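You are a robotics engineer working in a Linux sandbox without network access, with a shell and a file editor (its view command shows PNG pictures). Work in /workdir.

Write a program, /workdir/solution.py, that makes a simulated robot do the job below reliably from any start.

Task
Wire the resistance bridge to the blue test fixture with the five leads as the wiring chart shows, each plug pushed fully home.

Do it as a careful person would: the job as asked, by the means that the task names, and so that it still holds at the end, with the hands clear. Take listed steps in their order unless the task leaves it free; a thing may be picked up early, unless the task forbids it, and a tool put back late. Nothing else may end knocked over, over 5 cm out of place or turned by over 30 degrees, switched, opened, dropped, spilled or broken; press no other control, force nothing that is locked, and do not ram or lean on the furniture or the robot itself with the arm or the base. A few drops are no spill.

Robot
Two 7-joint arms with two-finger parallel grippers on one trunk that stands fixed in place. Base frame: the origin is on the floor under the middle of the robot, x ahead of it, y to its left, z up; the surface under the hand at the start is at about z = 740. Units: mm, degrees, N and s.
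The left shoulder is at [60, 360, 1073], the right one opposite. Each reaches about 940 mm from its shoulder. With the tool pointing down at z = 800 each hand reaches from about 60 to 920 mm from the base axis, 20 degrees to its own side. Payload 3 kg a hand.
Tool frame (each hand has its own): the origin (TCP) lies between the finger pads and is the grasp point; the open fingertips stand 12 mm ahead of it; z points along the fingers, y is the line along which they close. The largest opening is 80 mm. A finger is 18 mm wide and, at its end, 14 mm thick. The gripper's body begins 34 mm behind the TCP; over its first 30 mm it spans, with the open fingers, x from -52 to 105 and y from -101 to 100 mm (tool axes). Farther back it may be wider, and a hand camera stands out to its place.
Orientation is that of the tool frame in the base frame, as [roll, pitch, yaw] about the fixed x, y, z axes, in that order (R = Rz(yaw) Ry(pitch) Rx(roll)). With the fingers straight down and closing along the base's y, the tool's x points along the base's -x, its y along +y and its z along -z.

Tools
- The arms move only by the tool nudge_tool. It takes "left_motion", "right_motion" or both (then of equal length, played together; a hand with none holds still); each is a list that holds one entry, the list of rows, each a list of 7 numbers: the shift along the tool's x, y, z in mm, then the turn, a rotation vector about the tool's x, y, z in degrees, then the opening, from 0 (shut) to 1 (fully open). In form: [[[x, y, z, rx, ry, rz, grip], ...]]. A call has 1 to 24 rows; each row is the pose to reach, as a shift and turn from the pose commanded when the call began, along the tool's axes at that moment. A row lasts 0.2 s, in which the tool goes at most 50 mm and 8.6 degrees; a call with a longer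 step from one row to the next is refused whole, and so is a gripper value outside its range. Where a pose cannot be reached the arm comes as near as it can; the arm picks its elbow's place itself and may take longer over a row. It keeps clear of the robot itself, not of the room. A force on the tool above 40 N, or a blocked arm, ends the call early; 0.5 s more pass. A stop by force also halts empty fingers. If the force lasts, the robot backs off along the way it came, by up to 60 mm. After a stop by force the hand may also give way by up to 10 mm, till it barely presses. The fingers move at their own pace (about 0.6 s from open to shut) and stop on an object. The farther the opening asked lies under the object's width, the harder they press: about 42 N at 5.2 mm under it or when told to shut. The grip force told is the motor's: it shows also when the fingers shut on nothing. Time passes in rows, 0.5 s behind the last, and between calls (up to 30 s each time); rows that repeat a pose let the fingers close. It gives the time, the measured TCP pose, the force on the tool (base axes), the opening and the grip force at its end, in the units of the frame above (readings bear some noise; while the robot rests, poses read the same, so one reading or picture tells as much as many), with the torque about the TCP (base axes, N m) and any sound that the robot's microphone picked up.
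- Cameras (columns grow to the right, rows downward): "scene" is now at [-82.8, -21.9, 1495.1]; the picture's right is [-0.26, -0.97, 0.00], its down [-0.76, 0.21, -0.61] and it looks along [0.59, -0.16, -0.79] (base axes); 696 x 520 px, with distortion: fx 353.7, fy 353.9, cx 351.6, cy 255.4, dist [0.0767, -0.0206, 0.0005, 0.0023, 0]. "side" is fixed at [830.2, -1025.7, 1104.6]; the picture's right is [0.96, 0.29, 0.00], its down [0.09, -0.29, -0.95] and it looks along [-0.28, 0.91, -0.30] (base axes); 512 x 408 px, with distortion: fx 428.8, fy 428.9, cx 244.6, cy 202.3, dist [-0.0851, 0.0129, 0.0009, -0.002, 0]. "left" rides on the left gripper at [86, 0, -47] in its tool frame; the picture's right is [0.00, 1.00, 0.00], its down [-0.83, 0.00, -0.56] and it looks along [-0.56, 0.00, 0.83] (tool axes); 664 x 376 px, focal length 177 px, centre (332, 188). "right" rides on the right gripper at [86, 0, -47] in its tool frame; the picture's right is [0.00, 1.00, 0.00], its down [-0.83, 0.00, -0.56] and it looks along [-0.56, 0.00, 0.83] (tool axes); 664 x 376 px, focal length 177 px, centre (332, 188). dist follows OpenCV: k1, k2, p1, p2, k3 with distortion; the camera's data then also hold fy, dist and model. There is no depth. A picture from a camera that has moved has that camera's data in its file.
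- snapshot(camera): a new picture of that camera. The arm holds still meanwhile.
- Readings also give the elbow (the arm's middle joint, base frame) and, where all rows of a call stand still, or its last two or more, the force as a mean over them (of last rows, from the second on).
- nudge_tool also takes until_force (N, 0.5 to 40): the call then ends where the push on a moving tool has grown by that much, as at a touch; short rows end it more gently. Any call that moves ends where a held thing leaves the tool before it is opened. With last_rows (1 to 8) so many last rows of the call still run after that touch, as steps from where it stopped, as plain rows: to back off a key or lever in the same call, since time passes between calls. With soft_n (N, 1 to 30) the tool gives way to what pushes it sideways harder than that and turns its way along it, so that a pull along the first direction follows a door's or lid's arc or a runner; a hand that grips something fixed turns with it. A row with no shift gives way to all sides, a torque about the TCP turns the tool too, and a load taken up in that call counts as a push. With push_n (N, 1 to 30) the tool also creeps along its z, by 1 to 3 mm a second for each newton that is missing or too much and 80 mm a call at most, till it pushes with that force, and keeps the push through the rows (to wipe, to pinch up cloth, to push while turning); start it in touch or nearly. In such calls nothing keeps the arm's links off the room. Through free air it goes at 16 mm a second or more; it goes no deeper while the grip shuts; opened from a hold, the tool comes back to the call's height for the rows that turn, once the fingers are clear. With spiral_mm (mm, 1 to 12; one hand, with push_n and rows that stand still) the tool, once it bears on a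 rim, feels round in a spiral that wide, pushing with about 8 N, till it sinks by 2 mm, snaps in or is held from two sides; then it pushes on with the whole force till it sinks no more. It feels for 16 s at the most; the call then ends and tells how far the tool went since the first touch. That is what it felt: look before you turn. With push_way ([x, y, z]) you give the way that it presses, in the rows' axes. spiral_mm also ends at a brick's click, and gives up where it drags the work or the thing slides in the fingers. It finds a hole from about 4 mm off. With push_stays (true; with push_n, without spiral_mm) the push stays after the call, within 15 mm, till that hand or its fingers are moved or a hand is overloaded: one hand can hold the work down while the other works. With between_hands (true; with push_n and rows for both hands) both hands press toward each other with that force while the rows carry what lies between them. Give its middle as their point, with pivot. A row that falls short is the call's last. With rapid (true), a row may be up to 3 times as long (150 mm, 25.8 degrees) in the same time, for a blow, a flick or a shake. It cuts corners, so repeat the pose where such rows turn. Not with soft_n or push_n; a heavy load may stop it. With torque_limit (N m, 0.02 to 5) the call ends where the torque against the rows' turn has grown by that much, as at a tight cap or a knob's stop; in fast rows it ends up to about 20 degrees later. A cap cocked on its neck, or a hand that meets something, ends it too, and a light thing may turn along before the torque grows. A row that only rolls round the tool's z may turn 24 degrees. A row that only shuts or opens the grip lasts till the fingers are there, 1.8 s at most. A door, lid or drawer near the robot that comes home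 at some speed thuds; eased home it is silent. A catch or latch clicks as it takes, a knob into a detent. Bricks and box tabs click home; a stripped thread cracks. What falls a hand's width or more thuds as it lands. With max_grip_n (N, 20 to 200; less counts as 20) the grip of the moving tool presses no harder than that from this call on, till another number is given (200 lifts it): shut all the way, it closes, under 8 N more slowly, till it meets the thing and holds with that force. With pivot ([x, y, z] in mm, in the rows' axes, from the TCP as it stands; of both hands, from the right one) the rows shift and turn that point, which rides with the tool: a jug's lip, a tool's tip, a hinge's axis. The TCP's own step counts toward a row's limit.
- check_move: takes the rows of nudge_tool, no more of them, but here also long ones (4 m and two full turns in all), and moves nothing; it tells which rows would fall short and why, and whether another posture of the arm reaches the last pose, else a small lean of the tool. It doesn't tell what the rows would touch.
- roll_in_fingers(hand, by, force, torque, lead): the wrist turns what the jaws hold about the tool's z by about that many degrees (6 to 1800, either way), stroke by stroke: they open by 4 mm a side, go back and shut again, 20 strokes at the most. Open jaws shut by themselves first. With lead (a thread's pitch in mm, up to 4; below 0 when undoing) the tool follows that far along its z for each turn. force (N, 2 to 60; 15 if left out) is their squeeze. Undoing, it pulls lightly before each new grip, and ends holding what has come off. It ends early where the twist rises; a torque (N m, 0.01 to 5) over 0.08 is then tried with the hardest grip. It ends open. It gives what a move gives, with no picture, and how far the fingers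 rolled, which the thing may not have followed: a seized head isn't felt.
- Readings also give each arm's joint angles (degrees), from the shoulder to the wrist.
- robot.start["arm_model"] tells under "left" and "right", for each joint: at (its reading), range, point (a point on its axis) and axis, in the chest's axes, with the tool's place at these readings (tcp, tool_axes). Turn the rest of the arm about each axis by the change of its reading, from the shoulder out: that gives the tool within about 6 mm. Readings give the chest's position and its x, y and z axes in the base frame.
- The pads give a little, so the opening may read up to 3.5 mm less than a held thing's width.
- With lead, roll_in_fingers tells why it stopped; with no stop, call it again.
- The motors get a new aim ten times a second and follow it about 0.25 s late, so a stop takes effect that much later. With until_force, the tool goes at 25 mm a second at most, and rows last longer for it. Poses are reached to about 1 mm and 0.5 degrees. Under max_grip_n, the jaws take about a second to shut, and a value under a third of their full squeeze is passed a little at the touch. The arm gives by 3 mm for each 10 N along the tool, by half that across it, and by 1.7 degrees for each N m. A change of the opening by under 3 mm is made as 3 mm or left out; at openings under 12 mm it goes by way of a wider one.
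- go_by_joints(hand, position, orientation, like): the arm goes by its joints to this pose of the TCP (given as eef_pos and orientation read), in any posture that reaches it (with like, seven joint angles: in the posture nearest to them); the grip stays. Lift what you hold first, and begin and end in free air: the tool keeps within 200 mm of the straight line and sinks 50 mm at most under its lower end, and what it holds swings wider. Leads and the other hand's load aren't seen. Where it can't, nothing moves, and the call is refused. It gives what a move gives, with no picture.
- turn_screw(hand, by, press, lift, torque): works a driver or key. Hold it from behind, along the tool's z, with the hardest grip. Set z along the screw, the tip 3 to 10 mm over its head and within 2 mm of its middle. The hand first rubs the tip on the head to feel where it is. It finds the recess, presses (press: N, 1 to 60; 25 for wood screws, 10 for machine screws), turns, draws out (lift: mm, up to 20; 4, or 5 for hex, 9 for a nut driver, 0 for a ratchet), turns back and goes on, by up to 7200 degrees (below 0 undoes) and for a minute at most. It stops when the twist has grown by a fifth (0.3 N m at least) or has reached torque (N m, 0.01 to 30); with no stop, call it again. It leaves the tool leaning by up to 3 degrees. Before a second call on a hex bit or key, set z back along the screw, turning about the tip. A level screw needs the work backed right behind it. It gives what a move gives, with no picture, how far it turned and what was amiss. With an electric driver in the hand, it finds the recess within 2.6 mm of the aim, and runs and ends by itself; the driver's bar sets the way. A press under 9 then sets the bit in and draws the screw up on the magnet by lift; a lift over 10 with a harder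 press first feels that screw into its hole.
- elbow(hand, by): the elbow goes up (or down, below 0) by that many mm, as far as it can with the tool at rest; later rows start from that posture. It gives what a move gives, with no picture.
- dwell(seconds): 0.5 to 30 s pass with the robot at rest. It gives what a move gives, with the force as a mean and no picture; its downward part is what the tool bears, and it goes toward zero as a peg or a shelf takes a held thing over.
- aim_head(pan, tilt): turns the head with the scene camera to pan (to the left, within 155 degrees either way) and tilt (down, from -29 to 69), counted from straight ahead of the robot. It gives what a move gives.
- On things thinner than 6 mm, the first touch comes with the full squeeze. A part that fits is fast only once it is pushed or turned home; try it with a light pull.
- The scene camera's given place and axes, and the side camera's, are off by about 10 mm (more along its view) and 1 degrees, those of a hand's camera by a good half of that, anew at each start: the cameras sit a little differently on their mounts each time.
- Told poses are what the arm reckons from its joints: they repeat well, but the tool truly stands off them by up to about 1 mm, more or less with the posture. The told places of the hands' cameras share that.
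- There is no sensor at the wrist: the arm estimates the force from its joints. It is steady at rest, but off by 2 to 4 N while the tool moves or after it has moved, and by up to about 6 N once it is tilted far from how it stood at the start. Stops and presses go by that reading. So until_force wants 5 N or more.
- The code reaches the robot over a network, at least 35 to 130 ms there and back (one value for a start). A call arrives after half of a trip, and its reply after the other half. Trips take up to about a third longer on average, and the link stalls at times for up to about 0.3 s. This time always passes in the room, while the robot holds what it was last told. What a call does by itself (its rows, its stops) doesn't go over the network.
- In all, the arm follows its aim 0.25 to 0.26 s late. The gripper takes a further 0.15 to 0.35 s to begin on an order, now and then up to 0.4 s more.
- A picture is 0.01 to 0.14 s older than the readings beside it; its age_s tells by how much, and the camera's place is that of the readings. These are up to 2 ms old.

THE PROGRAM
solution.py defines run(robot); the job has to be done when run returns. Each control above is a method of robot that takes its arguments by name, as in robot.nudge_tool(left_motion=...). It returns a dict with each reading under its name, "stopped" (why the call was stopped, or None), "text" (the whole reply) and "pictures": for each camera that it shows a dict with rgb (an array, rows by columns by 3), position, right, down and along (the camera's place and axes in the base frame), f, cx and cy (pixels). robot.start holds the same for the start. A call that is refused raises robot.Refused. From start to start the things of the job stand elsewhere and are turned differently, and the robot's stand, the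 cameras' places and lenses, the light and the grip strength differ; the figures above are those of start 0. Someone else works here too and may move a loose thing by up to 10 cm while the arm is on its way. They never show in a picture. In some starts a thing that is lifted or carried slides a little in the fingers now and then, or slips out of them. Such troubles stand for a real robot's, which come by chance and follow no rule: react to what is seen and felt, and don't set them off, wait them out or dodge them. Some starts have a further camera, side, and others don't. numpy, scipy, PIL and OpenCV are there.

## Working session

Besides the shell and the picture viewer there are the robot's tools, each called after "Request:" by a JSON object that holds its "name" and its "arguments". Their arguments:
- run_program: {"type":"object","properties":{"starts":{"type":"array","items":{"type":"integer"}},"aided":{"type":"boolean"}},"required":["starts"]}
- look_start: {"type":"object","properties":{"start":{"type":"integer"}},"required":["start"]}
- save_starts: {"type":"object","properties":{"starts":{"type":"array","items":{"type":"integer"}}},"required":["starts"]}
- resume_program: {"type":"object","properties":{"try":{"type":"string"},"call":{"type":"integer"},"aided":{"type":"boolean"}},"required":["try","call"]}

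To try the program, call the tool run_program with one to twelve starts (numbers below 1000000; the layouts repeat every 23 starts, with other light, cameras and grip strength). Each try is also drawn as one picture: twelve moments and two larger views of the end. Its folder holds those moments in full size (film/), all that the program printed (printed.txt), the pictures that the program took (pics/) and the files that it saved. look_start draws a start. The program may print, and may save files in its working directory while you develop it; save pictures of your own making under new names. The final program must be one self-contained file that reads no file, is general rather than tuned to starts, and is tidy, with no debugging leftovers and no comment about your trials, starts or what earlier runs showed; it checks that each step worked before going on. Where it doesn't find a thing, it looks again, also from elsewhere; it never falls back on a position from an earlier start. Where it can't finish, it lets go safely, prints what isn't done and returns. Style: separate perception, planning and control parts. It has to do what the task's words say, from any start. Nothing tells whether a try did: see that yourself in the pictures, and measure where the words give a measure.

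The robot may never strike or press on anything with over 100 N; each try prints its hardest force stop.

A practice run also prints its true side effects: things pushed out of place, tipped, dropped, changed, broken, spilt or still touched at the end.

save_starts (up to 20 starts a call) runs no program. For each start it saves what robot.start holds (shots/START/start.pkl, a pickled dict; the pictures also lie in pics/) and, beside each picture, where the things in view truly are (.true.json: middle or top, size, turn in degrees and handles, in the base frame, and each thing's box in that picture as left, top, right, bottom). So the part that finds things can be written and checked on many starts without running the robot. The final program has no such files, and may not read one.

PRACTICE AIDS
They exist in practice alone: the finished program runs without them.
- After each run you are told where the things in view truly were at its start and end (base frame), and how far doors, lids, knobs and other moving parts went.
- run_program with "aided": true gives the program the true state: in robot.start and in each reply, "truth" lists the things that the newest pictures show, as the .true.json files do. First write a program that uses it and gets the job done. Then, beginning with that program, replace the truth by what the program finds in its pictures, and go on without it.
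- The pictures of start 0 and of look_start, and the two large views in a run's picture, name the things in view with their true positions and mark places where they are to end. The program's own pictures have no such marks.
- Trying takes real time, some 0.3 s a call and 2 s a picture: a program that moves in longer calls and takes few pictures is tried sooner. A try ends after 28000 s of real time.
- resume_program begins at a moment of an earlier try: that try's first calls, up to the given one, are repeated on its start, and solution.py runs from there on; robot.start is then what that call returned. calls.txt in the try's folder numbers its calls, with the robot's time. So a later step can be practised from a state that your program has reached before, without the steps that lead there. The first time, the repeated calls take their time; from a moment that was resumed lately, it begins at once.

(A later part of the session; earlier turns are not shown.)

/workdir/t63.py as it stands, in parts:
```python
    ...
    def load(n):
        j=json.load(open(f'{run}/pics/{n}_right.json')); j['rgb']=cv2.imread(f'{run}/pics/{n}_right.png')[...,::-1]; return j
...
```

Request:
{"name": "run_program", "arguments": {"starts": [201,247,233,234,235,236,237,238,239,240,241,242]}}

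```text
start 201: the program ran to its end; ended at 2174 s after 1352 calls; force stops 0; side effects: none; picture: runs/034_start201/film.png
truly, at the start (base frame, mm): blue test lead middle [590.0, -299.0, 744.0]; blue banana plug middle [402.0, -142.0, 746.0], turned 29.0 degrees; blue banana plug middle [799.0, -436.0, 746.0], turned 43.0 degrees; red test lead middle [556.0, -251.0, 742.0]; red banana plug middle [379.0, -65.0, 746.0], turned 41.0 degrees; red banana plug middle [726.0, -442.0, 746.0], turned 43.0 degrees; black test lead middle [563.0, -191.0, 742.0]; black banana plug middle [381.0, -9.0, 746.0], turned 45.0 degrees; black banana plug middle [745.0, -371.0, 746.0], turned 46.0 degrees; yellow test lead middle [582.0, -147.0, 742.0]; yellow banana plug middle [391.0, 25.0, 746.0], turned 48.0 degrees; yellow banana plug middle [772.0, -318.0, 746.0], turned 48.0 degrees; green test lead middle [662.0, -71.0, 742.0]; green banana plug middle [509.0, 135.0, 747.0], turned 37.0 degrees; green banana plug middle [814.0, -277.0, 746.0], turned 37.0 degrees; resistance bridge middle [643.0, 47.0, 792.0], turned -45.0 degrees
truly, at the end (base frame, mm): blue test lead middle [613.0, -230.0, 757.0]; blue banana plug middle [632.0, -78.0, 780.0], turned -30.0 degrees; blue banana plug middle [774.0, -192.0, 780.0], turned 134.0 degrees; red test lead middle [538.0, -143.0, 764.0]; red banana plug middle [523.0, -16.0, 780.0], turned -30.0 degrees; red banana plug middle [744.0, -162.0, 780.0], turned 134.0 degrees; black test lead middle [640.0, -250.0, 758.0]; black banana plug middle [668.0, -100.0, 780.0], turned -30.0 degrees; black banana plug middle [803.0, -222.0, 780.0], turned 134.0 degrees; yellow test lead middle [539.0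, -144.0, 757.0]; yellow banana plug middle [559.0, -37.0, 780.0], turned -30.0 degrees; yellow banana plug middle [715.0, -132.0, 780.0], turned 134.0 degrees; green test lead middle [495.0, 10.0, 748.0]; green banana plug middle [415.0, -1.0, 752.0], turned 176.0 degrees; green banana plug middle [667.0, -103.0, 747.0], turned 47.0 degrees; resistance bridge middle [639.0, 18.0, 792.0], turned -30.0 degrees
Setback with the green lead to socket 3 of the bridge: the lead is caught, or has slipped
Setback with the green lead to socket 3 of the bridge: a finger stands on another lead
Setback with the green lead to socket 5 of the fixture: there is no way to take it just now
Setback with the green lead to socket 5 of the fixture: there is no way to take it just now
Setback with the green lead to socket 5 of the fixture: there is no way to take it just now
Setback with the green lead to socket 5 of the fixture: there is no way to take it just now
Setback with the green lead to socket 3 of the bridge: the lead is caught, or has slipped
Setback with the green lead to socket 3 of the bridge: the lead is caught, or has slipped
Setback with the green lead to socket 3 of the bridge: the lead is caught, or has slipped
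Setback with the green lead to socket 5 of the fixture: there is no way to take it just now
Setback with the green lead to socket 5 of the fixture: there is no way to take it just now
Setback with the green lead to socket 3 of the bridge: the fingers shut on nothing
Setback with the green lead to socket 3 of the bridge: the hand stands on another lead
Setback with the green lead to socket 5 of the fixture: the lead is caught, or has slipped
Setback with the green lead to socket 5 of the fixture: there is no way to take it just now
Setback with the green lead to socket 5 of the fixture: there is no way to take it just now
Setback with the green lead to socket 3 of the bridge: the lead is caught
Setback with the green lead to socket 3 of the bridge: the plug didn't go home
Setback with the green lead to socket 5 of the fixture: there is no way to take it just now
Setback with the green lead to socket 5 of the fixture: there is no way to take it just now
Setback with the green lead to socket 5 of the fixture: there is no way to take it just now
Not done: the green lead to socket 3 of the bridge
Not done: the green lead to socket 5 of the fixture

start 247: the program ran to its end; ended at 1252 s after 886 calls; force stops 0; side effects: none; picture: runs/034_start247/film.png
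truly, at the start (base frame, mm): blue test lead middle [590.0, -299.0, 744.0]; blue banana plug middle [402.0, -142.0, 746.0], turned 29.0 degrees; blue banana plug middle [799.0, -436.0, 746.0], turned 43.0 degrees; red test lead middle [556.0, -251.0, 742.0]; red banana plug middle [379.0, -65.0, 746.0], turned 41.0 degrees; red banana plug middle [726.0, -442.0, 746.0], turned 43.0 degrees; black test lead middle [563.0, -191.0, 742.0]; black banana plug middle [381.0, -9.0, 746.0], turned 45.0 degrees; black banana plug middle [745.0, -371.0, 746.0], turned 46.0 degrees; yellow test lead middle [582.0, -147.0, 742.0]; yellow banana plug middle [391.0, 25.0, 746.0], turned 48.0 degrees; yellow banana plug middle [772.0, -318.0, 746.0], turned 48.0 degrees; green test lead middle [662.0, -71.0, 742.0]; green banana plug middle [509.0, 135.0, 747.0], turned 37.0 degrees; green banana plug middle [814.0, -277.0, 746.0], turned 37.0 degrees; resistance bridge middle [643.0, 47.0, 792.0], turned -45.0 degrees
truly, at the end (base frame, mm): blue test lead middle [600.0, -186.0, 756.0]; blue banana plug middle [618.0, -18.0, 780.0], turned -51.0 degrees; blue banana plug middle [774.0, -192.0, 780.0], turned 134.0 degrees; red test lead middle [560.0, -116.0, 762.0]; red banana plug middle [539.0, 80.0, 780.0], turned -51.0 degrees; red banana plug middle [744.0, -162.0, 780.0], turned 134.0 degrees; black test lead middle [628.0, -217.0, 757.0]; black banana plug middle [645.0, -51.0, 780.0], turned -51.0 degrees; black banana plug middle [803.0, -222.0, 780.0], turned 134.0 degrees; yellow test lead middle [545.0, -121.0, 756.0]; yellow banana plug middle [566.0, 48.0, 780.0], turned -51.0 degrees; yellow banana plug middle [715.0, -132.0, 780.0], turned 134.0 degrees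; green test lead middle [636.0, -33.0, 754.0]; green banana plug middle [592.0, 14.0, 780.0], turned -51.0 degrees; green banana plug middle [775.0, -208.0, 747.0], turned 38.0 degrees; test fixture middle [837.0, -131.0, 785.0], turned -46.0 degrees
Setback with the green lead to socket 3 of the bridge: the lead is caught, or has slipped
Setback with the green lead to socket 5 of the fixture: there is no way to take it just now
Setback with the green lead to socket 5 of the fixture: there is no way to take it just now
Setback with the green lead to socket 5 of the fixture: there is no way to take it just now
Setback with the green lead to socket 5 of the fixture: there is no way to take it just now
Setback with the green lead to socket 5 of the fixture: there is no way to take it just now
Setback with the green lead to socket 5 of the fixture: there is no way to take it just now
Setback with the green lead to socket 5 of the fixture: there is no way to take it just now
Setback with the green lead to socket 5 of the fixture: there is no way to take it just now
Setback with the green lead to socket 5 of the fixture: there is no way to take it just now
Setback with the green lead to socket 5 of the fixture: there is no way to take it just now
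Setback with the green lead to socket 5 of the fixture: there is no way to take it just now
Setback with the green lead to socket 5 of the fixture: there is no way to take it just now
Not done: the green lead to socket 5 of the fixture

start 233: the program ran to its end; ended at 1679 s after 985 calls; force stops 0; side effects: none; picture: runs/034_start233/film.png
truly, at the start (base frame, mm): blue test lead middle [563.0, -154.0, 742.0]; blue banana plug middle [371.0, 15.0, 746.0], turned 49.0 degrees; blue banana plug middle [756.0, -323.0, 746.0], turned 49.0 degrees; red test lead middle [659.0, -172.0, 742.0]; red banana plug middle [464.0, -5.0, 746.0], turned 49.0 degrees; red banana plug middle [853.0, -340.0, 746.0], turned 49.0 degrees; black test lead middle [750.0, -74.0, 742.0]; black banana plug middle [567.0, 106.0, 746.0], turned 45.0 degrees; black banana plug middle [933.0, -254.0, 746.0], turned 45.0 degrees; yellow test lead middle [618.0, -43.0, 742.0]; yellow banana plug middle [430.0, 132.0, 746.0], turned 47.0 degrees; yellow banana plug middle [805.0, -218.0, 746.0], turned 47.0 degrees; green test lead middle [660.0, -14.0, 742.0]; green banana plug middle [486.0, 174.0, 746.0], turned 43.0 degrees; green banana plug middle [834.0, -203.0, 746.0], turned 43.0 degrees; resistance bridge middle [679.0, 153.0, 792.0], turned -45.0 degrees
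truly, at the end (base frame, mm): blue test lead middle [598.0, -98.0, 756.0]; blue banana plug middle [646.0, 61.0, 780.0], turned -45.0 degrees; blue banana plug middle [759.0, -104.0, 780.0], turned 129.0 degrees; red test lead middle [592.0, -56.0, 763.0]; red banana plug middle [558.0, 150.0, 780.0], turned -44.0 degrees; red banana plug middle [733.0, -72.0, 780.0], turned 129.0 degrees; black test lead middle [642.0, -140.0, 757.0]; black banana plug middle [676.0, 32.0, 780.0], turned -45.0 degrees; black banana plug middle [786.0, -137.0, 780.0], turned 129.0 degrees; yellow test lead middle [542.0, -36.0, 759.0]; yellow banana plug middle [587.0, 120.0, 780.0], turned -45.0 degrees; yellow banana plug middle [706.0, -39.0, 780.0], turned 129.0 degrees; green test lead middle [626.0, -105.0, 763.0]; green banana plug middle [617.0, 91.0, 780.0], turned -45.0 degrees; green banana plug middle [812.0, -170.0, 780.0], turned 129.0 degrees; test fixture middle [827.0, -49.0, 785.0], turned -51.0 degrees
Setback with the yellow lead to socket 1 of the fixture: a finger stands on another lead
Setback with the yellow lead to socket 1 of the fixture: a finger stands on another lead
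Setback with the red lead to socket 1 of the bridge: a finger stands on another lead
Setback with the red lead to socket 1 of the bridge: a finger stands on another lead
Setback with the green lead to socket 5 of the fixture: the lead is caught
Setback with the green lead to socket 5 of the fixture: the lead is caught, or has slipped
Setback with the red lead to socket 1 of the bridge: the lead is caught, or has slipped

start 234: the program ran to its end; ended at 1257 s after 817 calls; force stops 0; side effects: none; picture: runs/034_start234/film.png
truly, at the start (base frame, mm): blue test lead middle [498.0, -159.0, 742.0]; blue banana plug middle [313.0, 18.0, 746.0], turned 46.0 degrees; blue banana plug middle [684.0, -336.0, 746.0], turned 46.0 degrees; red test lead middle [528.0, -144.0, 742.0]; red banana plug middle [343.0, 35.0, 746.0], turned 46.0 degrees; red banana plug middle [712.0, -321.0, 746.0], turned 46.0 degrees; black test lead middle [529.0, -76.0, 742.0]; black banana plug middle [341.0, 98.0, 746.0], turned 47.0 degrees; black banana plug middle [718.0, -250.0, 746.0], turned 47.0 degrees; yellow test lead middle [594.0, -70.0, 742.0]; yellow banana plug middle [415.0, 113.0, 746.0], turned 44.0 degrees; yellow banana plug middle [774.0, -254.0, 746.0], turned 44.0 degrees; green test lead middle [633.0, -62.0, 742.0]; green banana plug middle [454.0, 122.0, 746.0], turned 44.0 degrees; green banana plug middle [811.0, -246.0, 746.0], turned 44.0 degrees; resistance bridge middle [608.0, 153.0, 792.0], turned -45.0 degrees
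truly, at the end (base frame, mm): blue test lead middle [541.0, -69.0, 761.0]; blue banana plug middle [582.0, 69.0, 780.0], turned -46.0 degrees; blue banana plug middle [718.0, -87.0, 780.0], turned 127.0 degrees; red test lead middle [509.0, -32.0, 762.0]; red banana plug middle [494.0, 159.0, 780.0], turned -45.0 degrees; red banana plug middle [692.0, -53.0, 780.0], turned 127.0 degrees; black test lead middle [571.0, -115.0, 757.0]; black banana plug middle [611.0, 39.0, 780.0], turned -46.0 degrees; black banana plug middle [742.0, -121.0, 780.0], turned 127.0 degrees; yellow test lead middle [507.0, -40.0, 757.0]; yellow banana plug middle [524.0, 130.0, 780.0], turned -46.0 degrees; yellow banana plug middle [667.0, -20.0, 780.0], turned 127.0 degrees; green test lead middle [577.0, -97.0, 756.0]; green banana plug middle [554.0, 100.0, 780.0], turned -45.0 degrees; green banana plug middle [767.0, -155.0, 780.0], turned 126.0 degrees; test fixture middle [787.0, -35.0, 785.0], turned -53.0 degrees
Setback with the black lead to socket 5 of the bridge: no single plug is between the fingers
Setback with the green lead to socket 3 of the bridge: the plug didn't go home
Setback with the yellow lead to socket 2 of the bridge: no single plug is between the fingers
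Setback with the black lead to socket 4 of the fixture: a finger stands on another lead

start 235: the program ran to its end; ended at 2616 s after 1567 calls; force stops 2, the hardest at 40 N; side effects: none; picture: runs/034_start235/film.png
truly, at the start (base frame, mm): blue test lead middle [585.0, -184.0, 742.0]; blue banana plug middle [397.0, -9.0, 746.0], turned 47.0 degrees; blue banana plug middle [773.0, -358.0, 746.0], turned 47.0 degrees; red test lead middle [631.0, -157.0, 742.0]; red banana plug middle [442.0, 16.0, 746.0], turned 47.0 degrees; red banana plug middle [820.0, -330.0, 746.0], turned 47.0 degrees; black test lead middle [584.0, -72.0, 742.0]; black banana plug middle [400.0, 107.0, 746.0], turned 46.0 degrees; black banana plug middle [767.0, -251.0, 746.0], turned 46.0 degrees; yellow test lead middle [619.0, -27.0, 743.0]; yellow banana plug middle [428.0, 143.0, 746.0], turned 47.0 degrees; yellow banana plug middle [831.0, -166.0, 747.0], turned 70.0 degrees; green test lead middle [697.0, -71.0, 742.0]; green banana plug middle [538.0, 130.0, 746.0], turned 38.0 degrees; green banana plug middle [857.0, -272.0, 746.0], turned 42.0 degrees; resistance bridge middle [679.0, 153.0, 792.0], turned -45.0 degrees
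truly, at the end (base frame, mm): blue test lead middle [557.0, -32.0, 761.0]; blue banana plug middle [600.0, 85.0, 780.0], turned -60.0 degrees; blue banana plug middle [734.0, -58.0, 780.0], turned 107.0 degrees; red test lead middle [558.0, 78.0, 770.0]; red banana plug middle [536.0, 194.0, 780.0], turned 120.0 degrees; red banana plug middle [724.0, -17.0, 780.0], turned 106.0 degrees; black test lead middle [564.0, -44.0, 765.0]; black banana plug middle [620.0, 48.0, 780.0], turned -60.0 degrees; black banana plug middle [748.0, -97.0, 780.0], turned 107.0 degrees; yellow test lead middle [555.0, -21.0, 753.0]; yellow banana plug middle [558.0, 158.0, 780.0], turned -59.0 degrees; yellow banana plug middle [689.0, -215.0, 747.0], turned 44.0 degrees; green test lead middle [584.0, -61.0, 754.0]; green banana plug middle [578.0, 121.0, 780.0], turned -60.0 degrees; green banana plug middle [760.0, -138.0, 780.0], turned 107.0 degrees; test fixture middle [819.0, -32.0, 785.0], turned -73.0 degrees
Setback with the yellow lead to socket 1 of the fixture: the lead is caught
Setback with the yellow lead to socket 1 of the fixture: a finger stands on another lead
Setback with the red lead to socket 1 of the bridge: the lead is caught
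Setback with the red lead to socket 1 of the bridge: there is no way to take it just now
Setback with the yellow lead to socket 1 of the fixture: the way to the socket is blocked
Setback with the yellow lead to socket 1 of the fixture: the way to the socket is blocked
Setback with the yellow lead to socket 1 of the fixture: the way to the socket is blocked
Setback with the red lead to socket 1 of the bridge: the lead is caught, or has slipped
Setback with the red lead to socket 1 of the bridge: a finger stands on another lead
Setback with the yellow lead to socket 1 of the fixture: the way to the socket is blocked
Setback with the yellow lead to socket 1 of the fixture: the way to the socket is blocked
Setback with the red lead to socket 1 of the bridge: there is no way to take it just now
Setback with the red lead to socket 1 of the bridge: there is no way to take it just now
Setback with the yellow lead to socket 1 of the fixture: the way to the socket is blocked
Setback with the yellow lead to socket 1 of the fixture: the way to the socket is blocked
Setback with the yellow lead to socket 1 of the fixture: the way to the socket is blocked
Setback with the red lead to socket 1 of the bridge: the lead is caught, or has slipped
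Setback with the red lead to socket 1 of the bridge: a finger stands on another lead
Not done: the yellow lead to socket 1 of the fixture

start 236: the program ran to its end; ended at 1382 s after 837 calls; force stops 0; side effects: none; picture: runs/034_start236/film.png
truly, at the start (base frame, mm): blue test lead middle [492.0, -82.0, 742.0]; blue banana plug middle [296.0, 84.0, 746.0], turned 50.0 degrees; blue banana plug middle [687.0, -248.0, 746.0], turned 50.0 degrees; red test lead middle [524.0, -42.0, 742.0]; red banana plug middle [343.0, 140.0, 746.0], turned 45.0 degrees; red banana plug middle [705.0, -223.0, 746.0], turned 45.0 degrees; black test lead middle [619.0, -52.0, 743.0]; black banana plug middle [421.0, 111.0, 746.0], turned 51.0 degrees; black banana plug middle [820.0, -211.0, 746.0], turned 50.0 degrees; yellow test lead middle [571.0, 14.0, 742.0]; yellow banana plug middle [396.0, 193.0, 746.0], turned 59.0 degrees; yellow banana plug middle [713.0, -198.0, 746.0], turned 39.0 degrees; green test lead middle [594.0, 54.0, 742.0]; green banana plug middle [421.0, 243.0, 746.0], turned 43.0 degrees; green banana plug middle [768.0, -135.0, 746.0], turned 43.0 degrees; resistance bridge middle [608.0, 223.0, 792.0], turned -45.0 degrees
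truly, at the end (base frame, mm): blue test lead middle [543.0, -10.0, 761.0]; blue banana plug middle [576.0, 133.0, 780.0], turned -45.0 degrees; blue banana plug middle [716.0, -18.0, 780.0], turned 135.0 degrees; red test lead middle [507.0, 28.0, 766.0]; red banana plug middle [488.0, 222.0, 780.0], turned -45.0 degrees; red banana plug middle [686.0, 12.0, 780.0], turned 135.0 degrees; black test lead middle [585.0, -62.0, 756.0]; black banana plug middle [606.0, 103.0, 780.0], turned -45.0 degrees; black banana plug middle [746.0, -47.0, 780.0], turned 135.0 degrees; yellow test lead middle [498.0, 30.0, 757.0]; yellow banana plug middle [517.0, 192.0, 780.0], turned -47.0 degrees; yellow banana plug middle [657.0, 42.0, 780.0], turned 135.0 degrees; green test lead middle [582.0, -13.0, 787.0]; green banana plug middle [547.0, 162.0, 780.0], turned -45.0 degrees; green banana plug middle [776.0, -77.0, 780.0], turned 134.0 degrees; test fixture middle [778.0, 44.0, 785.0], turned -45.0 degrees
Setback with the yellow lead to socket 2 of the bridge: a finger stands on another lead
Setback with the yellow lead to socket 2 of the bridge: the plug didn't go home

start 237: the program ran to its end; ended at 1288 s after 799 calls; force stops 0; side effects: none; picture: runs/034_start237/film.png
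truly, at the start (base frame, mm): blue test lead middle [516.0, -267.0, 742.0]; blue banana plug middle [339.0, -81.0, 746.0], turned 44.0 degrees; blue banana plug middle [692.0, -454.0, 746.0], turned 44.0 degrees; red test lead middle [586.0, -228.0, 743.0]; red banana plug middle [389.0, -65.0, 746.0], turned 51.0 degrees; red banana plug middle [786.0, -387.0, 746.0], turned 49.0 degrees; black test lead middle [511.0, -151.0, 742.0]; black banana plug middle [327.0, 24.0, 746.0], turned 46.0 degrees; black banana plug middle [643.0, -361.0, 746.0], turned 14.0 degrees; yellow test lead middle [567.0, -136.0, 742.0]; yellow banana plug middle [377.0, 37.0, 746.0], turned 48.0 degrees; yellow banana plug middle [757.0, -308.0, 746.0], turned 48.0 degrees; green test lead middle [614.0, -98.0, 742.0]; green banana plug middle [430.0, 80.0, 746.0], turned 46.0 degrees; green banana plug middle [797.0, -277.0, 746.0], turned 46.0 degrees; resistance bridge middle [608.0, 82.0, 792.0], turned -45.0 degrees
truly, at the end (base frame, mm): blue test lead middle [538.0, -154.0, 761.0]; blue banana plug middle [576.0, -9.0, 780.0], turned -45.0 degrees; blue banana plug middle [707.0, -159.0, 780.0], turned 135.0 degrees; red test lead middle [506.0, -116.0, 763.0]; red banana plug middle [487.0, 80.0, 780.0], turned -45.0 degrees; red banana plug middle [678.0, -129.0, 780.0], turned 135.0 degrees; black test lead middle [571.0, -195.0, 757.0]; black banana plug middle [605.0, -39.0, 780.0], turned -45.0 degrees; black banana plug middle [737.0, -188.0, 780.0], turned 135.0 degrees; yellow test lead middle [502.0, -124.0, 758.0]; yellow banana plug middle [517.0, 50.0, 780.0], turned 136.0 degrees; yellow banana plug middle [648.0, -99.0, 780.0], turned 135.0 degrees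; green test lead middle [579.0, -173.0, 756.0]; green banana plug middle [546.0, 20.0, 780.0], turned -45.0 degrees; green banana plug middle [767.0, -218.0, 780.0], turned 135.0 degrees; test fixture middle [770.0, -97.0, 785.0], turned -45.0 degrees
Setback with the red lead to socket 2 of the fixture: the plug didn't go home
Setback with the green lead to socket 5 of the fixture: the lead is caught
Setback with the blue lead to socket 3 of the fixture: the plug didn't go home

start 238: the program ran to its end; ended at 1305 s after 842 calls; force stops 0; side effects: none; picture: runs/034_start238/film.png
truly, at the start (base frame, mm): blue test lead middle [588.0, -228.0, 742.0]; blue banana plug middle [402.0, -51.0, 746.0], turned 46.0 degrees; blue banana plug middle [773.0, -406.0, 746.0], turned 46.0 degrees; red test lead middle [590.0, -166.0, 742.0]; red banana plug middle [408.0, 15.0, 746.0], turned 45.0 degrees; red banana plug middle [772.0, -347.0, 746.0], turned 45.0 degrees; black test lead middle [688.0, -233.0, 745.0]; black banana plug middle [514.0, -55.0, 746.0], turned 35.0 degrees; black banana plug middle [905.0, -364.0, 746.0], turned 59.0 degrees; yellow test lead middle [612.0, -143.0, 742.0]; yellow banana plug middle [434.0, 41.0, 746.0], turned 47.0 degrees; yellow banana plug middle [794.0, -322.0, 746.0], turned 54.0 degrees; green test lead middle [678.0, -106.0, 742.0]; green banana plug middle [503.0, 81.0, 746.0], turned 43.0 degrees; green banana plug middle [853.0, -293.0, 746.0], turned 43.0 degrees; resistance bridge middle [679.0, 82.0, 792.0], turned -45.0 degrees
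truly, at the end (base frame, mm): blue test lead middle [613.0, -172.0, 758.0]; blue banana plug middle [647.0, -10.0, 780.0], turned -45.0 degrees; blue banana plug middle [777.0, -169.0, 780.0], turned 135.0 degrees; red test lead middle [583.0, -120.0, 757.0]; red banana plug middle [557.0, 79.0, 780.0], turned -45.0 degrees; red banana plug middle [747.0, -140.0, 780.0], turned 135.0 degrees; black test lead middle [663.0, -216.0, 754.0]; black banana plug middle [676.0, -39.0, 780.0], turned -45.0 degrees; black banana plug middle [807.0, -199.0, 780.0], turned 135.0 degrees; yellow test lead middle [566.0, -125.0, 757.0]; yellow banana plug middle [587.0, 50.0, 780.0], turned -45.0 degrees; yellow banana plug middle [717.0, -110.0, 780.0], turned 135.0 degrees; green test lead middle [650.0, -178.0, 759.0]; green banana plug middle [617.0, 20.0, 780.0], turned -45.0 degrees; green banana plug middle [837.0, -228.0, 780.0], turned 135.0 degrees; test fixture middle [839.0, -107.0, 785.0], turned -45.0 degrees
Setback with the black lead to socket 5 of the bridge: a finger stands on another lead
Setback with the yellow lead to socket 1 of the fixture: a finger stands on another lead
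Setback with the yellow lead to socket 1 of the fixture: a finger stands on another lead
Setback with the green lead to socket 5 of the fixture: the lead is caught
Setback with the green lead to socket 5 of the fixture: the lead is caught

start 239: the program ran to its end; ended at 1092 s after 695 calls; force stops 0; side effects: none; picture: runs/034_start239/film.png
truly, at the start (base frame, mm): blue test lead middle [565.0, -228.0, 742.0]; blue banana plug middle [380.0, -50.0, 746.0], turned 46.0 degrees; blue banana plug middle [750.0, -406.0, 746.0], turned 46.0 degrees; red test lead middle [570.0, -166.0, 742.0]; red banana plug middle [394.0, 21.0, 746.0], turned 43.0 degrees; red banana plug middle [746.0, -352.0, 746.0], turned 43.0 degrees; black test lead middle [712.0, -186.0, 742.0]; black banana plug middle [599.0, 42.0, 746.0], turned 28.0 degrees; black banana plug middle [846.0, -402.0, 746.0], turned 30.0 degrees; yellow test lead middle [609.0, -125.0, 743.0]; yellow banana plug middle [424.0, 52.0, 746.0], turned 47.0 degrees; yellow banana plug middle [798.0, -298.0, 747.0], turned 51.0 degrees; green test lead middle [657.0, -86.0, 743.0]; green banana plug middle [481.0, 98.0, 747.0], turned 41.0 degrees; green banana plug middle [825.0, -278.0, 747.0], turned 34.0 degrees; resistance bridge middle [679.0, 82.0, 792.0], turned -45.0 degrees
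truly, at the end (base frame, mm): blue test lead middle [611.0, -156.0, 761.0]; blue banana plug middle [652.0, -8.0, 780.0], turned -43.0 degrees; blue banana plug middle [773.0, -164.0, 780.0], turned 127.0 degrees; red test lead middle [575.0, -116.0, 760.0]; red banana plug middle [560.0, 78.0, 780.0], turned -43.0 degrees; red banana plug middle [749.0, -130.0, 780.0], turned 127.0 degrees; black test lead middle [638.0, -196.0, 757.0]; black banana plug middle [683.0, -37.0, 780.0], turned -43.0 degrees; black banana plug middle [798.0, -197.0, 780.0], turned 127.0 degrees; yellow test lead middle [574.0, -123.0, 758.0]; yellow banana plug middle [591.0, 49.0, 780.0], turned -44.0 degrees; yellow banana plug middle [724.0, -96.0, 780.0], turned 127.0 degrees; green test lead middle [632.0, -170.0, 764.0]; green banana plug middle [621.0, 20.0, 780.0], turned 137.0 degrees; green banana plug middle [825.0, -230.0, 780.0], turned -53.0 degrees; test fixture middle [844.0, -111.0, 785.0], turned -53.0 degrees
Setback with the black lead to socket 5 of the bridge: the plug didn't go home
Setback with the yellow lead to socket 1 of the fixture: there is no way to take it just now

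start 240: the program ran to its end; ended at 1140 s after 733 calls; force stops 0; side effects: none; picture: runs/034_start240/film.png
truly, at the start (base frame, mm): blue test lead middle [557.0, -288.0, 742.0]; blue banana plug middle [377.0, -106.0, 746.0], turned 45.0 degrees; blue banana plug middle [738.0, -470.0, 746.0], turned 45.0 degrees; red test lead middle [658.0, -244.0, 743.0]; red banana plug middle [444.0, -109.0, 747.0], turned 73.0 degrees; red banana plug middle [856.0, -407.0, 746.0], turned 53.0 degrees; black test lead middle [587.0, -214.0, 742.0]; black banana plug middle [419.0, -24.0, 746.0], turned 48.0 degrees; black banana plug middle [774.0, -386.0, 746.0], turned 50.0 degrees; yellow test lead middle [608.0, -161.0, 742.0]; yellow banana plug middle [428.0, 21.0, 746.0], turned 44.0 degrees; yellow banana plug middle [806.0, -321.0, 746.0], turned 61.0 degrees; green test lead middle [693.0, -150.0, 742.0]; green banana plug middle [505.0, 25.0, 746.0], turned 47.0 degrees; green banana plug middle [880.0, -324.0, 746.0], turned 47.0 degrees; resistance bridge middle [643.0, 47.0, 792.0], turned -45.0 degrees
truly, at the end (base frame, mm): blue test lead middle [580.0, -207.0, 760.0]; blue banana plug middle [612.0, -45.0, 780.0], turned -45.0 degrees; blue banana plug middle [743.0, -200.0, 780.0], turned 135.0 degrees; red test lead middle [540.0, -152.0, 760.0]; red banana plug middle [523.0, 44.0, 780.0], turned -46.0 degrees; red banana plug middle [713.0, -171.0, 780.0], turned 135.0 degrees; black test lead middle [606.0, -230.0, 758.0]; black banana plug middle [641.0, -74.0, 780.0], turned -45.0 degrees; black banana plug middle [772.0, -231.0, 780.0], turned 135.0 degrees; yellow test lead middle [520.0, -145.0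, 756.0]; yellow banana plug middle [552.0, 15.0, 780.0], turned -45.0 degrees; yellow banana plug middle [684.0, -141.0, 780.0], turned 135.0 degrees; green test lead middle [613.0, -207.0, 757.0]; green banana plug middle [581.0, -16.0, 780.0], turned -45.0 degrees; green banana plug middle [802.0, -260.0, 780.0], turned 135.0 degrees; test fixture middle [805.0, -139.0, 785.0], turned -45.0 degrees
Setback with the green lead to socket 3 of the bridge: the lead is caught
Setback with the red lead to socket 1 of the bridge: a finger stands on another lead

start 241: the program ran to its end; ended at 1117 s after 705 calls; force stops 0; side effects: none; picture: runs/034_start241/film.png
truly, at the start (base frame, mm): blue test lead middle [554.0, -144.0, 742.0]; blue banana plug middle [386.0, 50.0, 746.0], turned 41.0 degrees; blue banana plug middle [722.0, -338.0, 746.0], turned 41.0 degrees; red test lead middle [592.0, -104.0, 742.0]; red banana plug middle [413.0, 80.0, 746.0], turned 44.0 degrees; red banana plug middle [771.0, -287.0, 746.0], turned 44.0 degrees; black test lead middle [595.0, -54.0, 742.0]; black banana plug middle [415.0, 128.0, 746.0], turned 45.0 degrees; black banana plug middle [775.0, -237.0, 746.0], turned 45.0 degrees; yellow test lead middle [634.0, -40.0, 742.0]; yellow banana plug middle [452.0, 140.0, 746.0], turned 45.0 degrees; yellow banana plug middle [817.0, -220.0, 746.0], turned 45.0 degrees; green test lead middle [671.0, -19.0, 742.0]; green banana plug middle [490.0, 163.0, 746.0], turned 45.0 degrees; green banana plug middle [850.0, -202.0, 746.0], turned 45.0 degrees; resistance bridge middle [679.0, 153.0, 792.0], turned -45.0 degrees
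truly, at the end (base frame, mm): blue test lead middle [627.0, -94.0, 759.0]; blue banana plug middle [658.0, 63.0, 780.0], turned -42.0 degrees; blue banana plug middle [801.0, -94.0, 780.0], turned 125.0 degrees; red test lead middle [611.0, -51.0, 764.0]; red banana plug middle [564.0, 147.0, 780.0], turned -41.0 degrees; red banana plug middle [776.0, -60.0, 780.0], turned 125.0 degrees; black test lead middle [646.0, -108.0, 761.0]; black banana plug middle [690.0, 36.0, 780.0], turned -42.0 degrees; black banana plug middle [825.0, -128.0, 780.0], turned 125.0 degrees; yellow test lead middle [586.0, -47.0, 757.0]; yellow banana plug middle [596.0, 119.0, 780.0], turned -42.0 degrees; yellow banana plug middle [752.0, -25.0, 780.0], turned 126.0 degrees; green test lead middle [654.0, -102.0, 758.0]; green banana plug middle [626.0, 91.0, 780.0], turned -42.0 degrees; green banana plug middle [849.0, -162.0, 780.0], turned 125.0 degrees; resistance bridge middle [684.0, 157.0, 792.0], turned -42.0 degrees
Setback with the green lead to socket 5 of the fixture: the lead is caught
Setback with the green lead to socket 5 of the fixture: the lead is caught

start 242: the program ran to its end; ended at 1150 s after 751 calls; force stops 1, the hardest at 40 N; side effects: none; picture: runs/034_start242/film.png
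truly, at the start (base frame, mm): blue test lead middle [516.0, -168.0, 742.0]; blue banana plug middle [333.0, 12.0, 746.0], turned 46.0 degrees; blue banana plug middle [699.0, -348.0, 746.0], turned 46.0 degrees; red test lead middle [524.0, -112.0, 742.0]; red banana plug middle [343.0, 69.0, 746.0], turned 45.0 degrees; red banana plug middle [705.0, -294.0, 746.0], turned 45.0 degrees; black test lead middle [592.0, -125.0, 742.0]; black banana plug middle [414.0, 59.0, 746.0], turned 44.0 degrees; black banana plug middle [771.0, -309.0, 746.0], turned 44.0 degrees; yellow test lead middle [560.0, -54.0, 742.0]; yellow banana plug middle [379.0, 127.0, 746.0], turned 45.0 degrees; yellow banana plug middle [741.0, -236.0, 746.0], turned 45.0 degrees; green test lead middle [637.0, -20.0, 742.0]; green banana plug middle [437.0, 140.0, 746.0], turned 51.0 degrees; green banana plug middle [837.0, -181.0, 746.0], turned 51.0 degrees; resistance bridge middle [608.0, 153.0, 792.0], turned -45.0 degrees
truly, at the end (base frame, mm): blue test lead middle [565.0, -68.0, 761.0]; blue banana plug middle [591.0, 67.0, 780.0], turned -42.0 degrees; blue banana plug middle [744.0, -61.0, 780.0], turned 136.0 degrees; red test lead middle [531.0, -35.0, 762.0]; red banana plug middle [498.0, 151.0, 780.0], turned -41.0 degrees; red banana plug middle [714.0, -31.0, 780.0], turned 136.0 degrees; black test lead middle [607.0, -117.0, 757.0]; black banana plug middle [623.0, 39.0, 780.0], turned -42.0 degrees; black banana plug middle [774.0, -90.0, 780.0], turned 136.0 degrees; yellow test lead middle [512.0, -15.0, 757.0]; yellow banana plug middle [529.0, 123.0, 780.0], turned -43.0 degrees; yellow banana plug middle [684.0, -2.0, 780.0], turned 136.0 degrees; green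 test lead middle [608.0, -91.0, 756.0]; green banana plug middle [561.0, 96.0, 780.0], turned -41.0 degrees; green banana plug middle [804.0, -119.0, 780.0], turned 135.0 degrees; resistance bridge middle [618.0, 161.0, 792.0], turned -42.0 degrees
Setback with the green lead to socket 3 of the bridge: the plug didn't go home
Setback with the yellow lead to socket 2 of the bridge: the plug didn't go home
```

```bash
cd /workdir && python t52.py 034_start247 0 1 2 3 4 5 6 7 8 9 10 12
```

```text
[(0, '029'), (1, '066'), (2, '118'), (3, '151'), (4, '195'), (5, '230'), (6, '285'), (7, '335'), (8, '356'), (9, '378'), (10, '401'), (11, '423'), (12, '479'), (13, '522'), (14, '573'), (15, '633'), (16, '678'), (17, '730'), (18, '755'), (19, '781'), (20, '806'), (21, '832'), (22, '857'), (23, '883'), (24, '908')]
```

View /workdir/v/a.png

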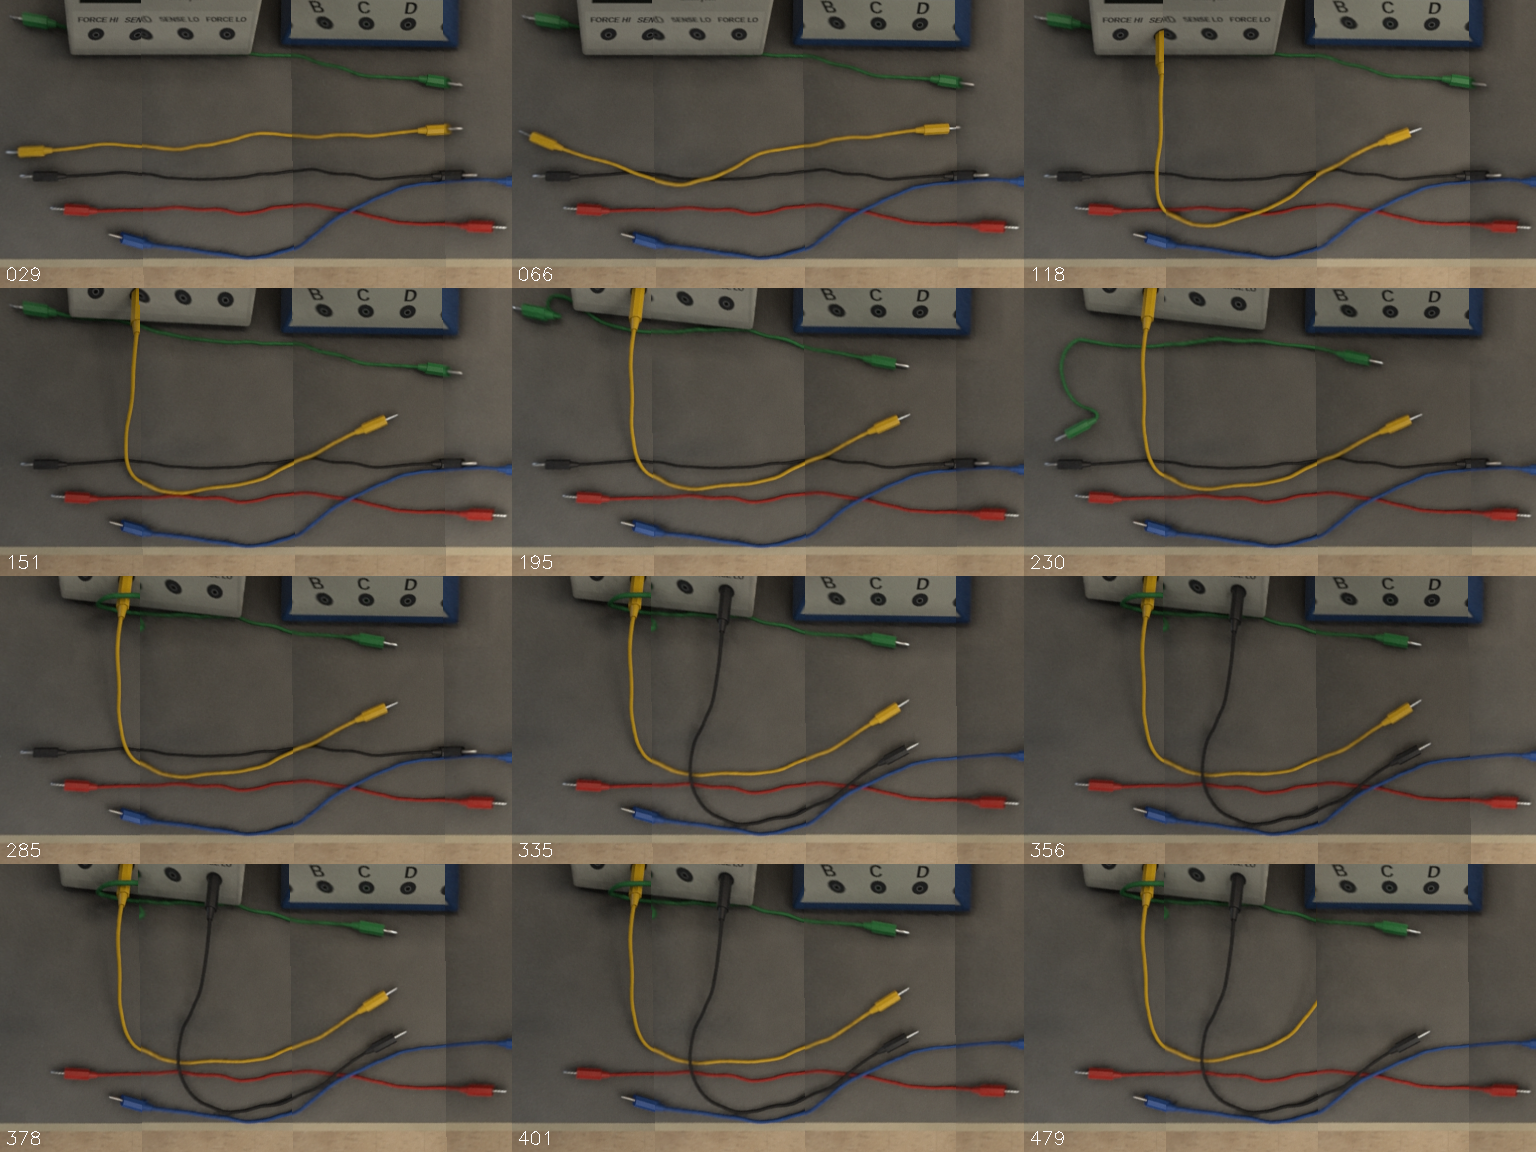

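```bash
cd /workdir && python t52.py 034_start235 0 1 2 3 4 5 6 7 8 9 10 11 && cp v/a.png v/b.png && grep -n "40\.[0-9] N\|force" runs/034_start235/calls.txt | grep -iv "until_force" | head; head -5 runs/034_start235/calls.txt
```

```text
[(0, '028'), (1, '092'), (2, '126'), (3, '154'), (4, '190'), (5, '222'), (6, '284'), (7, '314'), (8, '317'), (9, '367'), (10, '390'), (11, '422'), (12, '474'), (13, '509'), (14, '559'), (15, '606'), (16, '655'), (17, '701'), (18, '753'), (19, '782'), (20, '812'), (21, '849'), (22, '878'), (23, '921'), (24, '944'), (25, '989'), (26, '1035'), (27, '1080'), (28, '1109'), (29, '1144'), (30, '1166'), (31, '1214'), (32, '1261'), (33, '1293'), (34, '1332'), (35, '1356'), (36, '1378'), (37, '1421'), (38, '1465'), (39, '1507'), (40, '1542'), (41, '1567'), (42, '1596')]
1 4.0 s nudge_tool
2 6.8 s go_by_joints
3 8.3 s nudge_tool
4 8.4 s snapshot
5 9.5 s elbow
```

View /workdir/v/b.png

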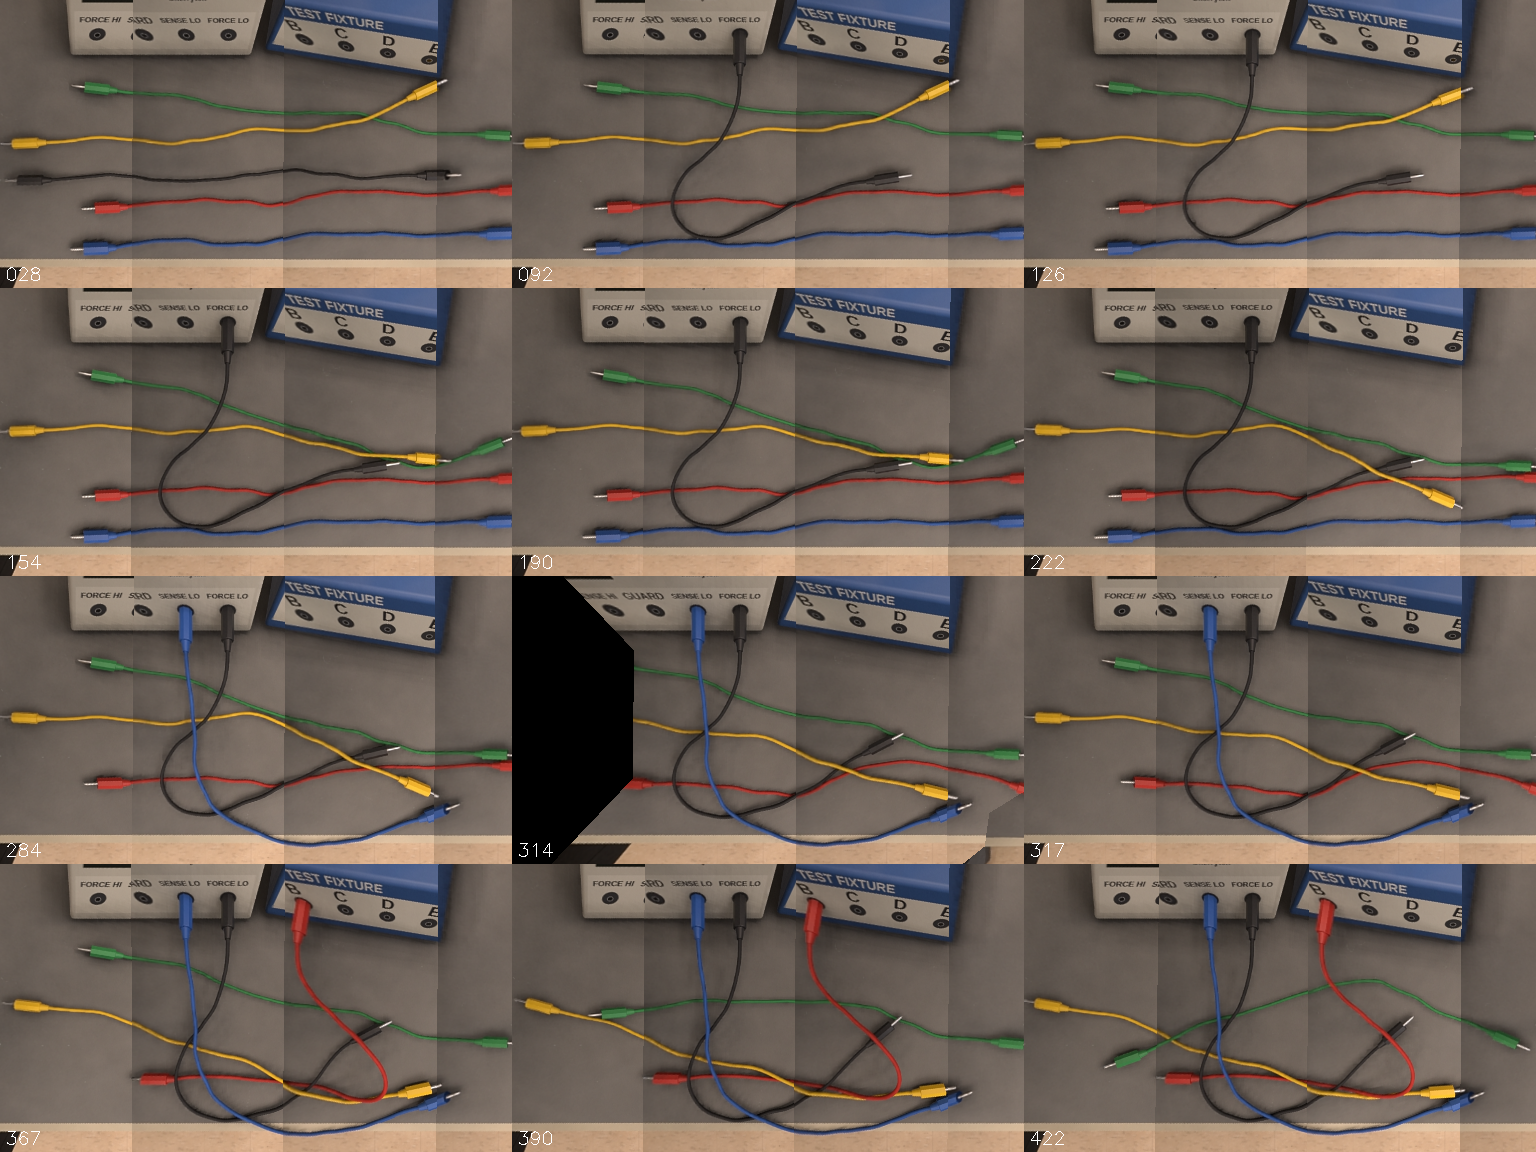

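```bash
cd /workdir && python t52.py 034_start235 12 13 14 15 16 17 18 19 20 22 25 30 >/dev/null && cp v/a.png v/b.png; grep -n -i "stop" runs/034_start235/calls.txt | head -5; ls runs/034_start235
```

```text
calls.txt
film
film.png
pics
printed.txt
solution.py
```

View /workdir/v/b.png

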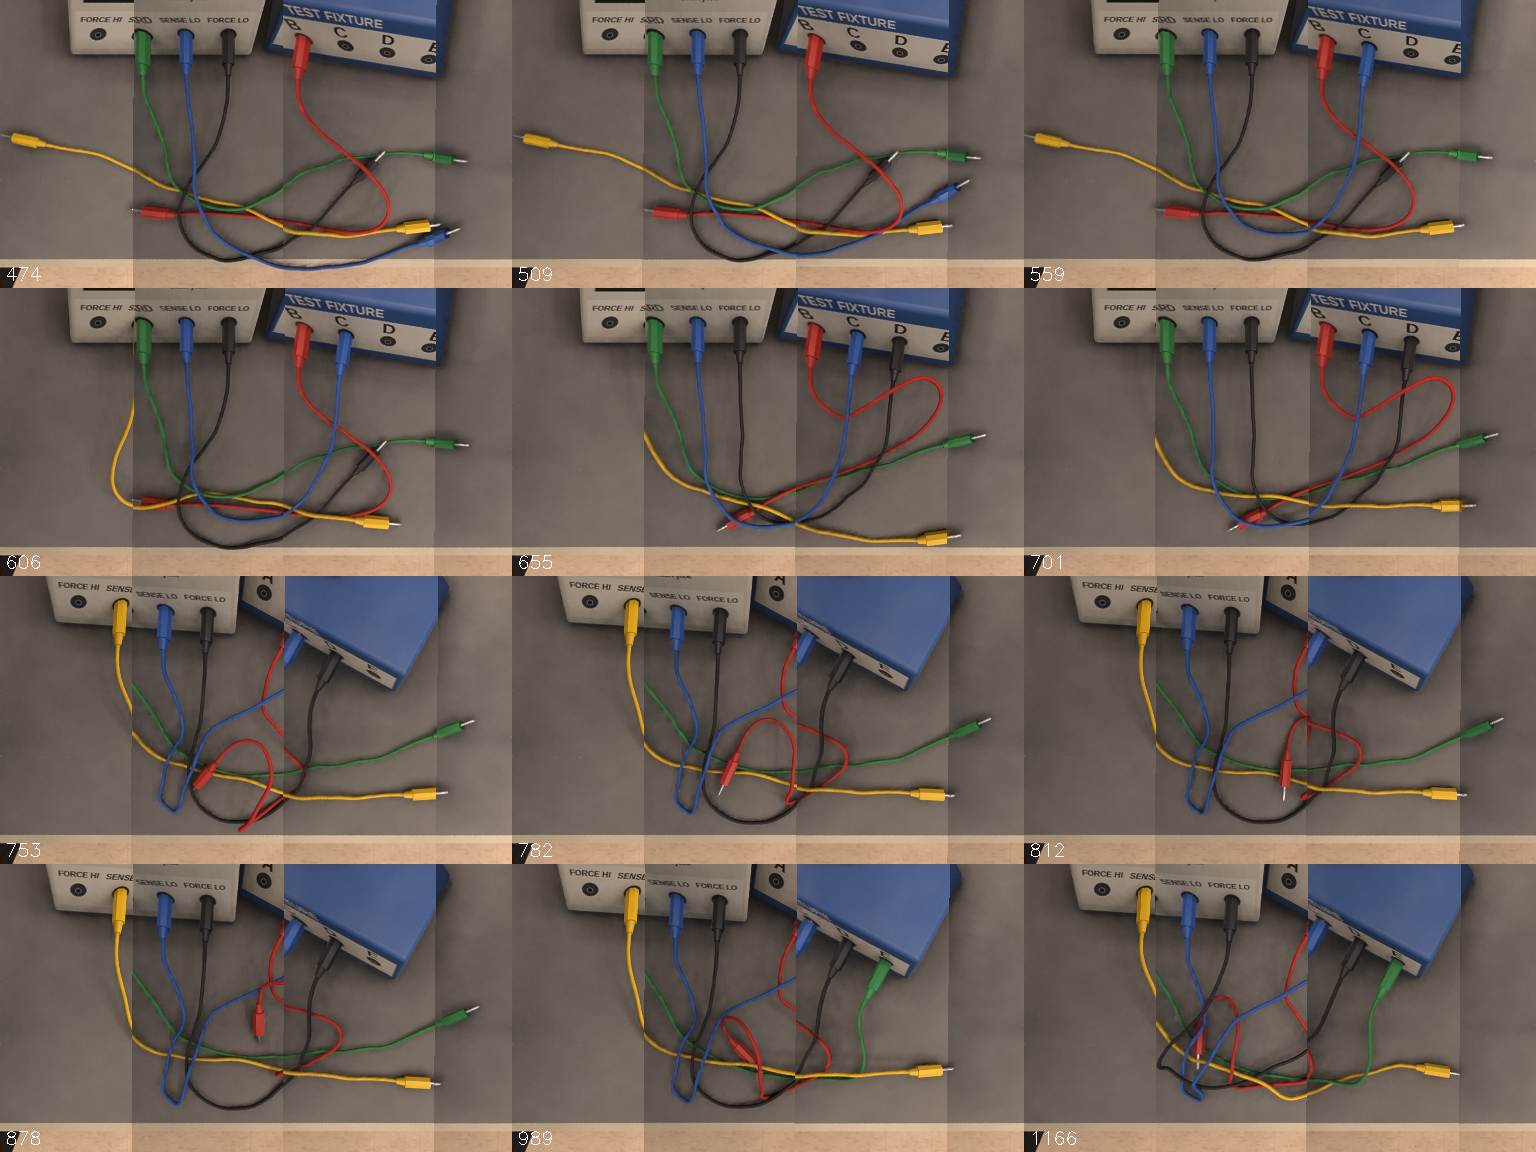

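```bash
cd /workdir && ls runs/034_start235/pics | grep "right.png" | awk -F_ '$1>=716 && $1<=752' | tr '\n' ' '; cat > t67.py <<'E'
import sys,cv2,glob,numpy as np,json
run='runs/'+sys.argv[1]; a,b=int(sys.argv[2]),int(sys.argv[3]); step=int(sys.argv[4]) if len(sys.argv)>4 else 1
ims=[]
for n in range(a,b+1,step):
    f=glob.glob(f'{run}/pics/{n:03d}_right.png')
    if not f: continue
    im=cv2.resize(cv2.imread(f[0])[:, 82:582],None,fx=.6,fy=.6,interpolation=cv2.INTER_AREA)
    j=json.load(open(f[0][:-3]+'json'))
    cv2.putText(im,'%d z%d'%(n,j['position'][2]-740),(3,14),0,.5,(0,255,255),1); ims.append(im)
while len(ims)%5: ims.append(0*ims[0])
cv2.imwrite('v/a.png',np.vstack([np.hstack(ims[i:i+5]) for i in range(0,len(ims),5)]))
E
python t67.py 034_start235 712 746; cat runs/034_start235/pics/720_right.json
```

```text
731_right.png 733_right.png 738_right.png 740_right.png 744_right.png 747_right.png 749_right.png 751_right.png cat: runs/034_start235/pics/720_right.json: No such file or directory
```

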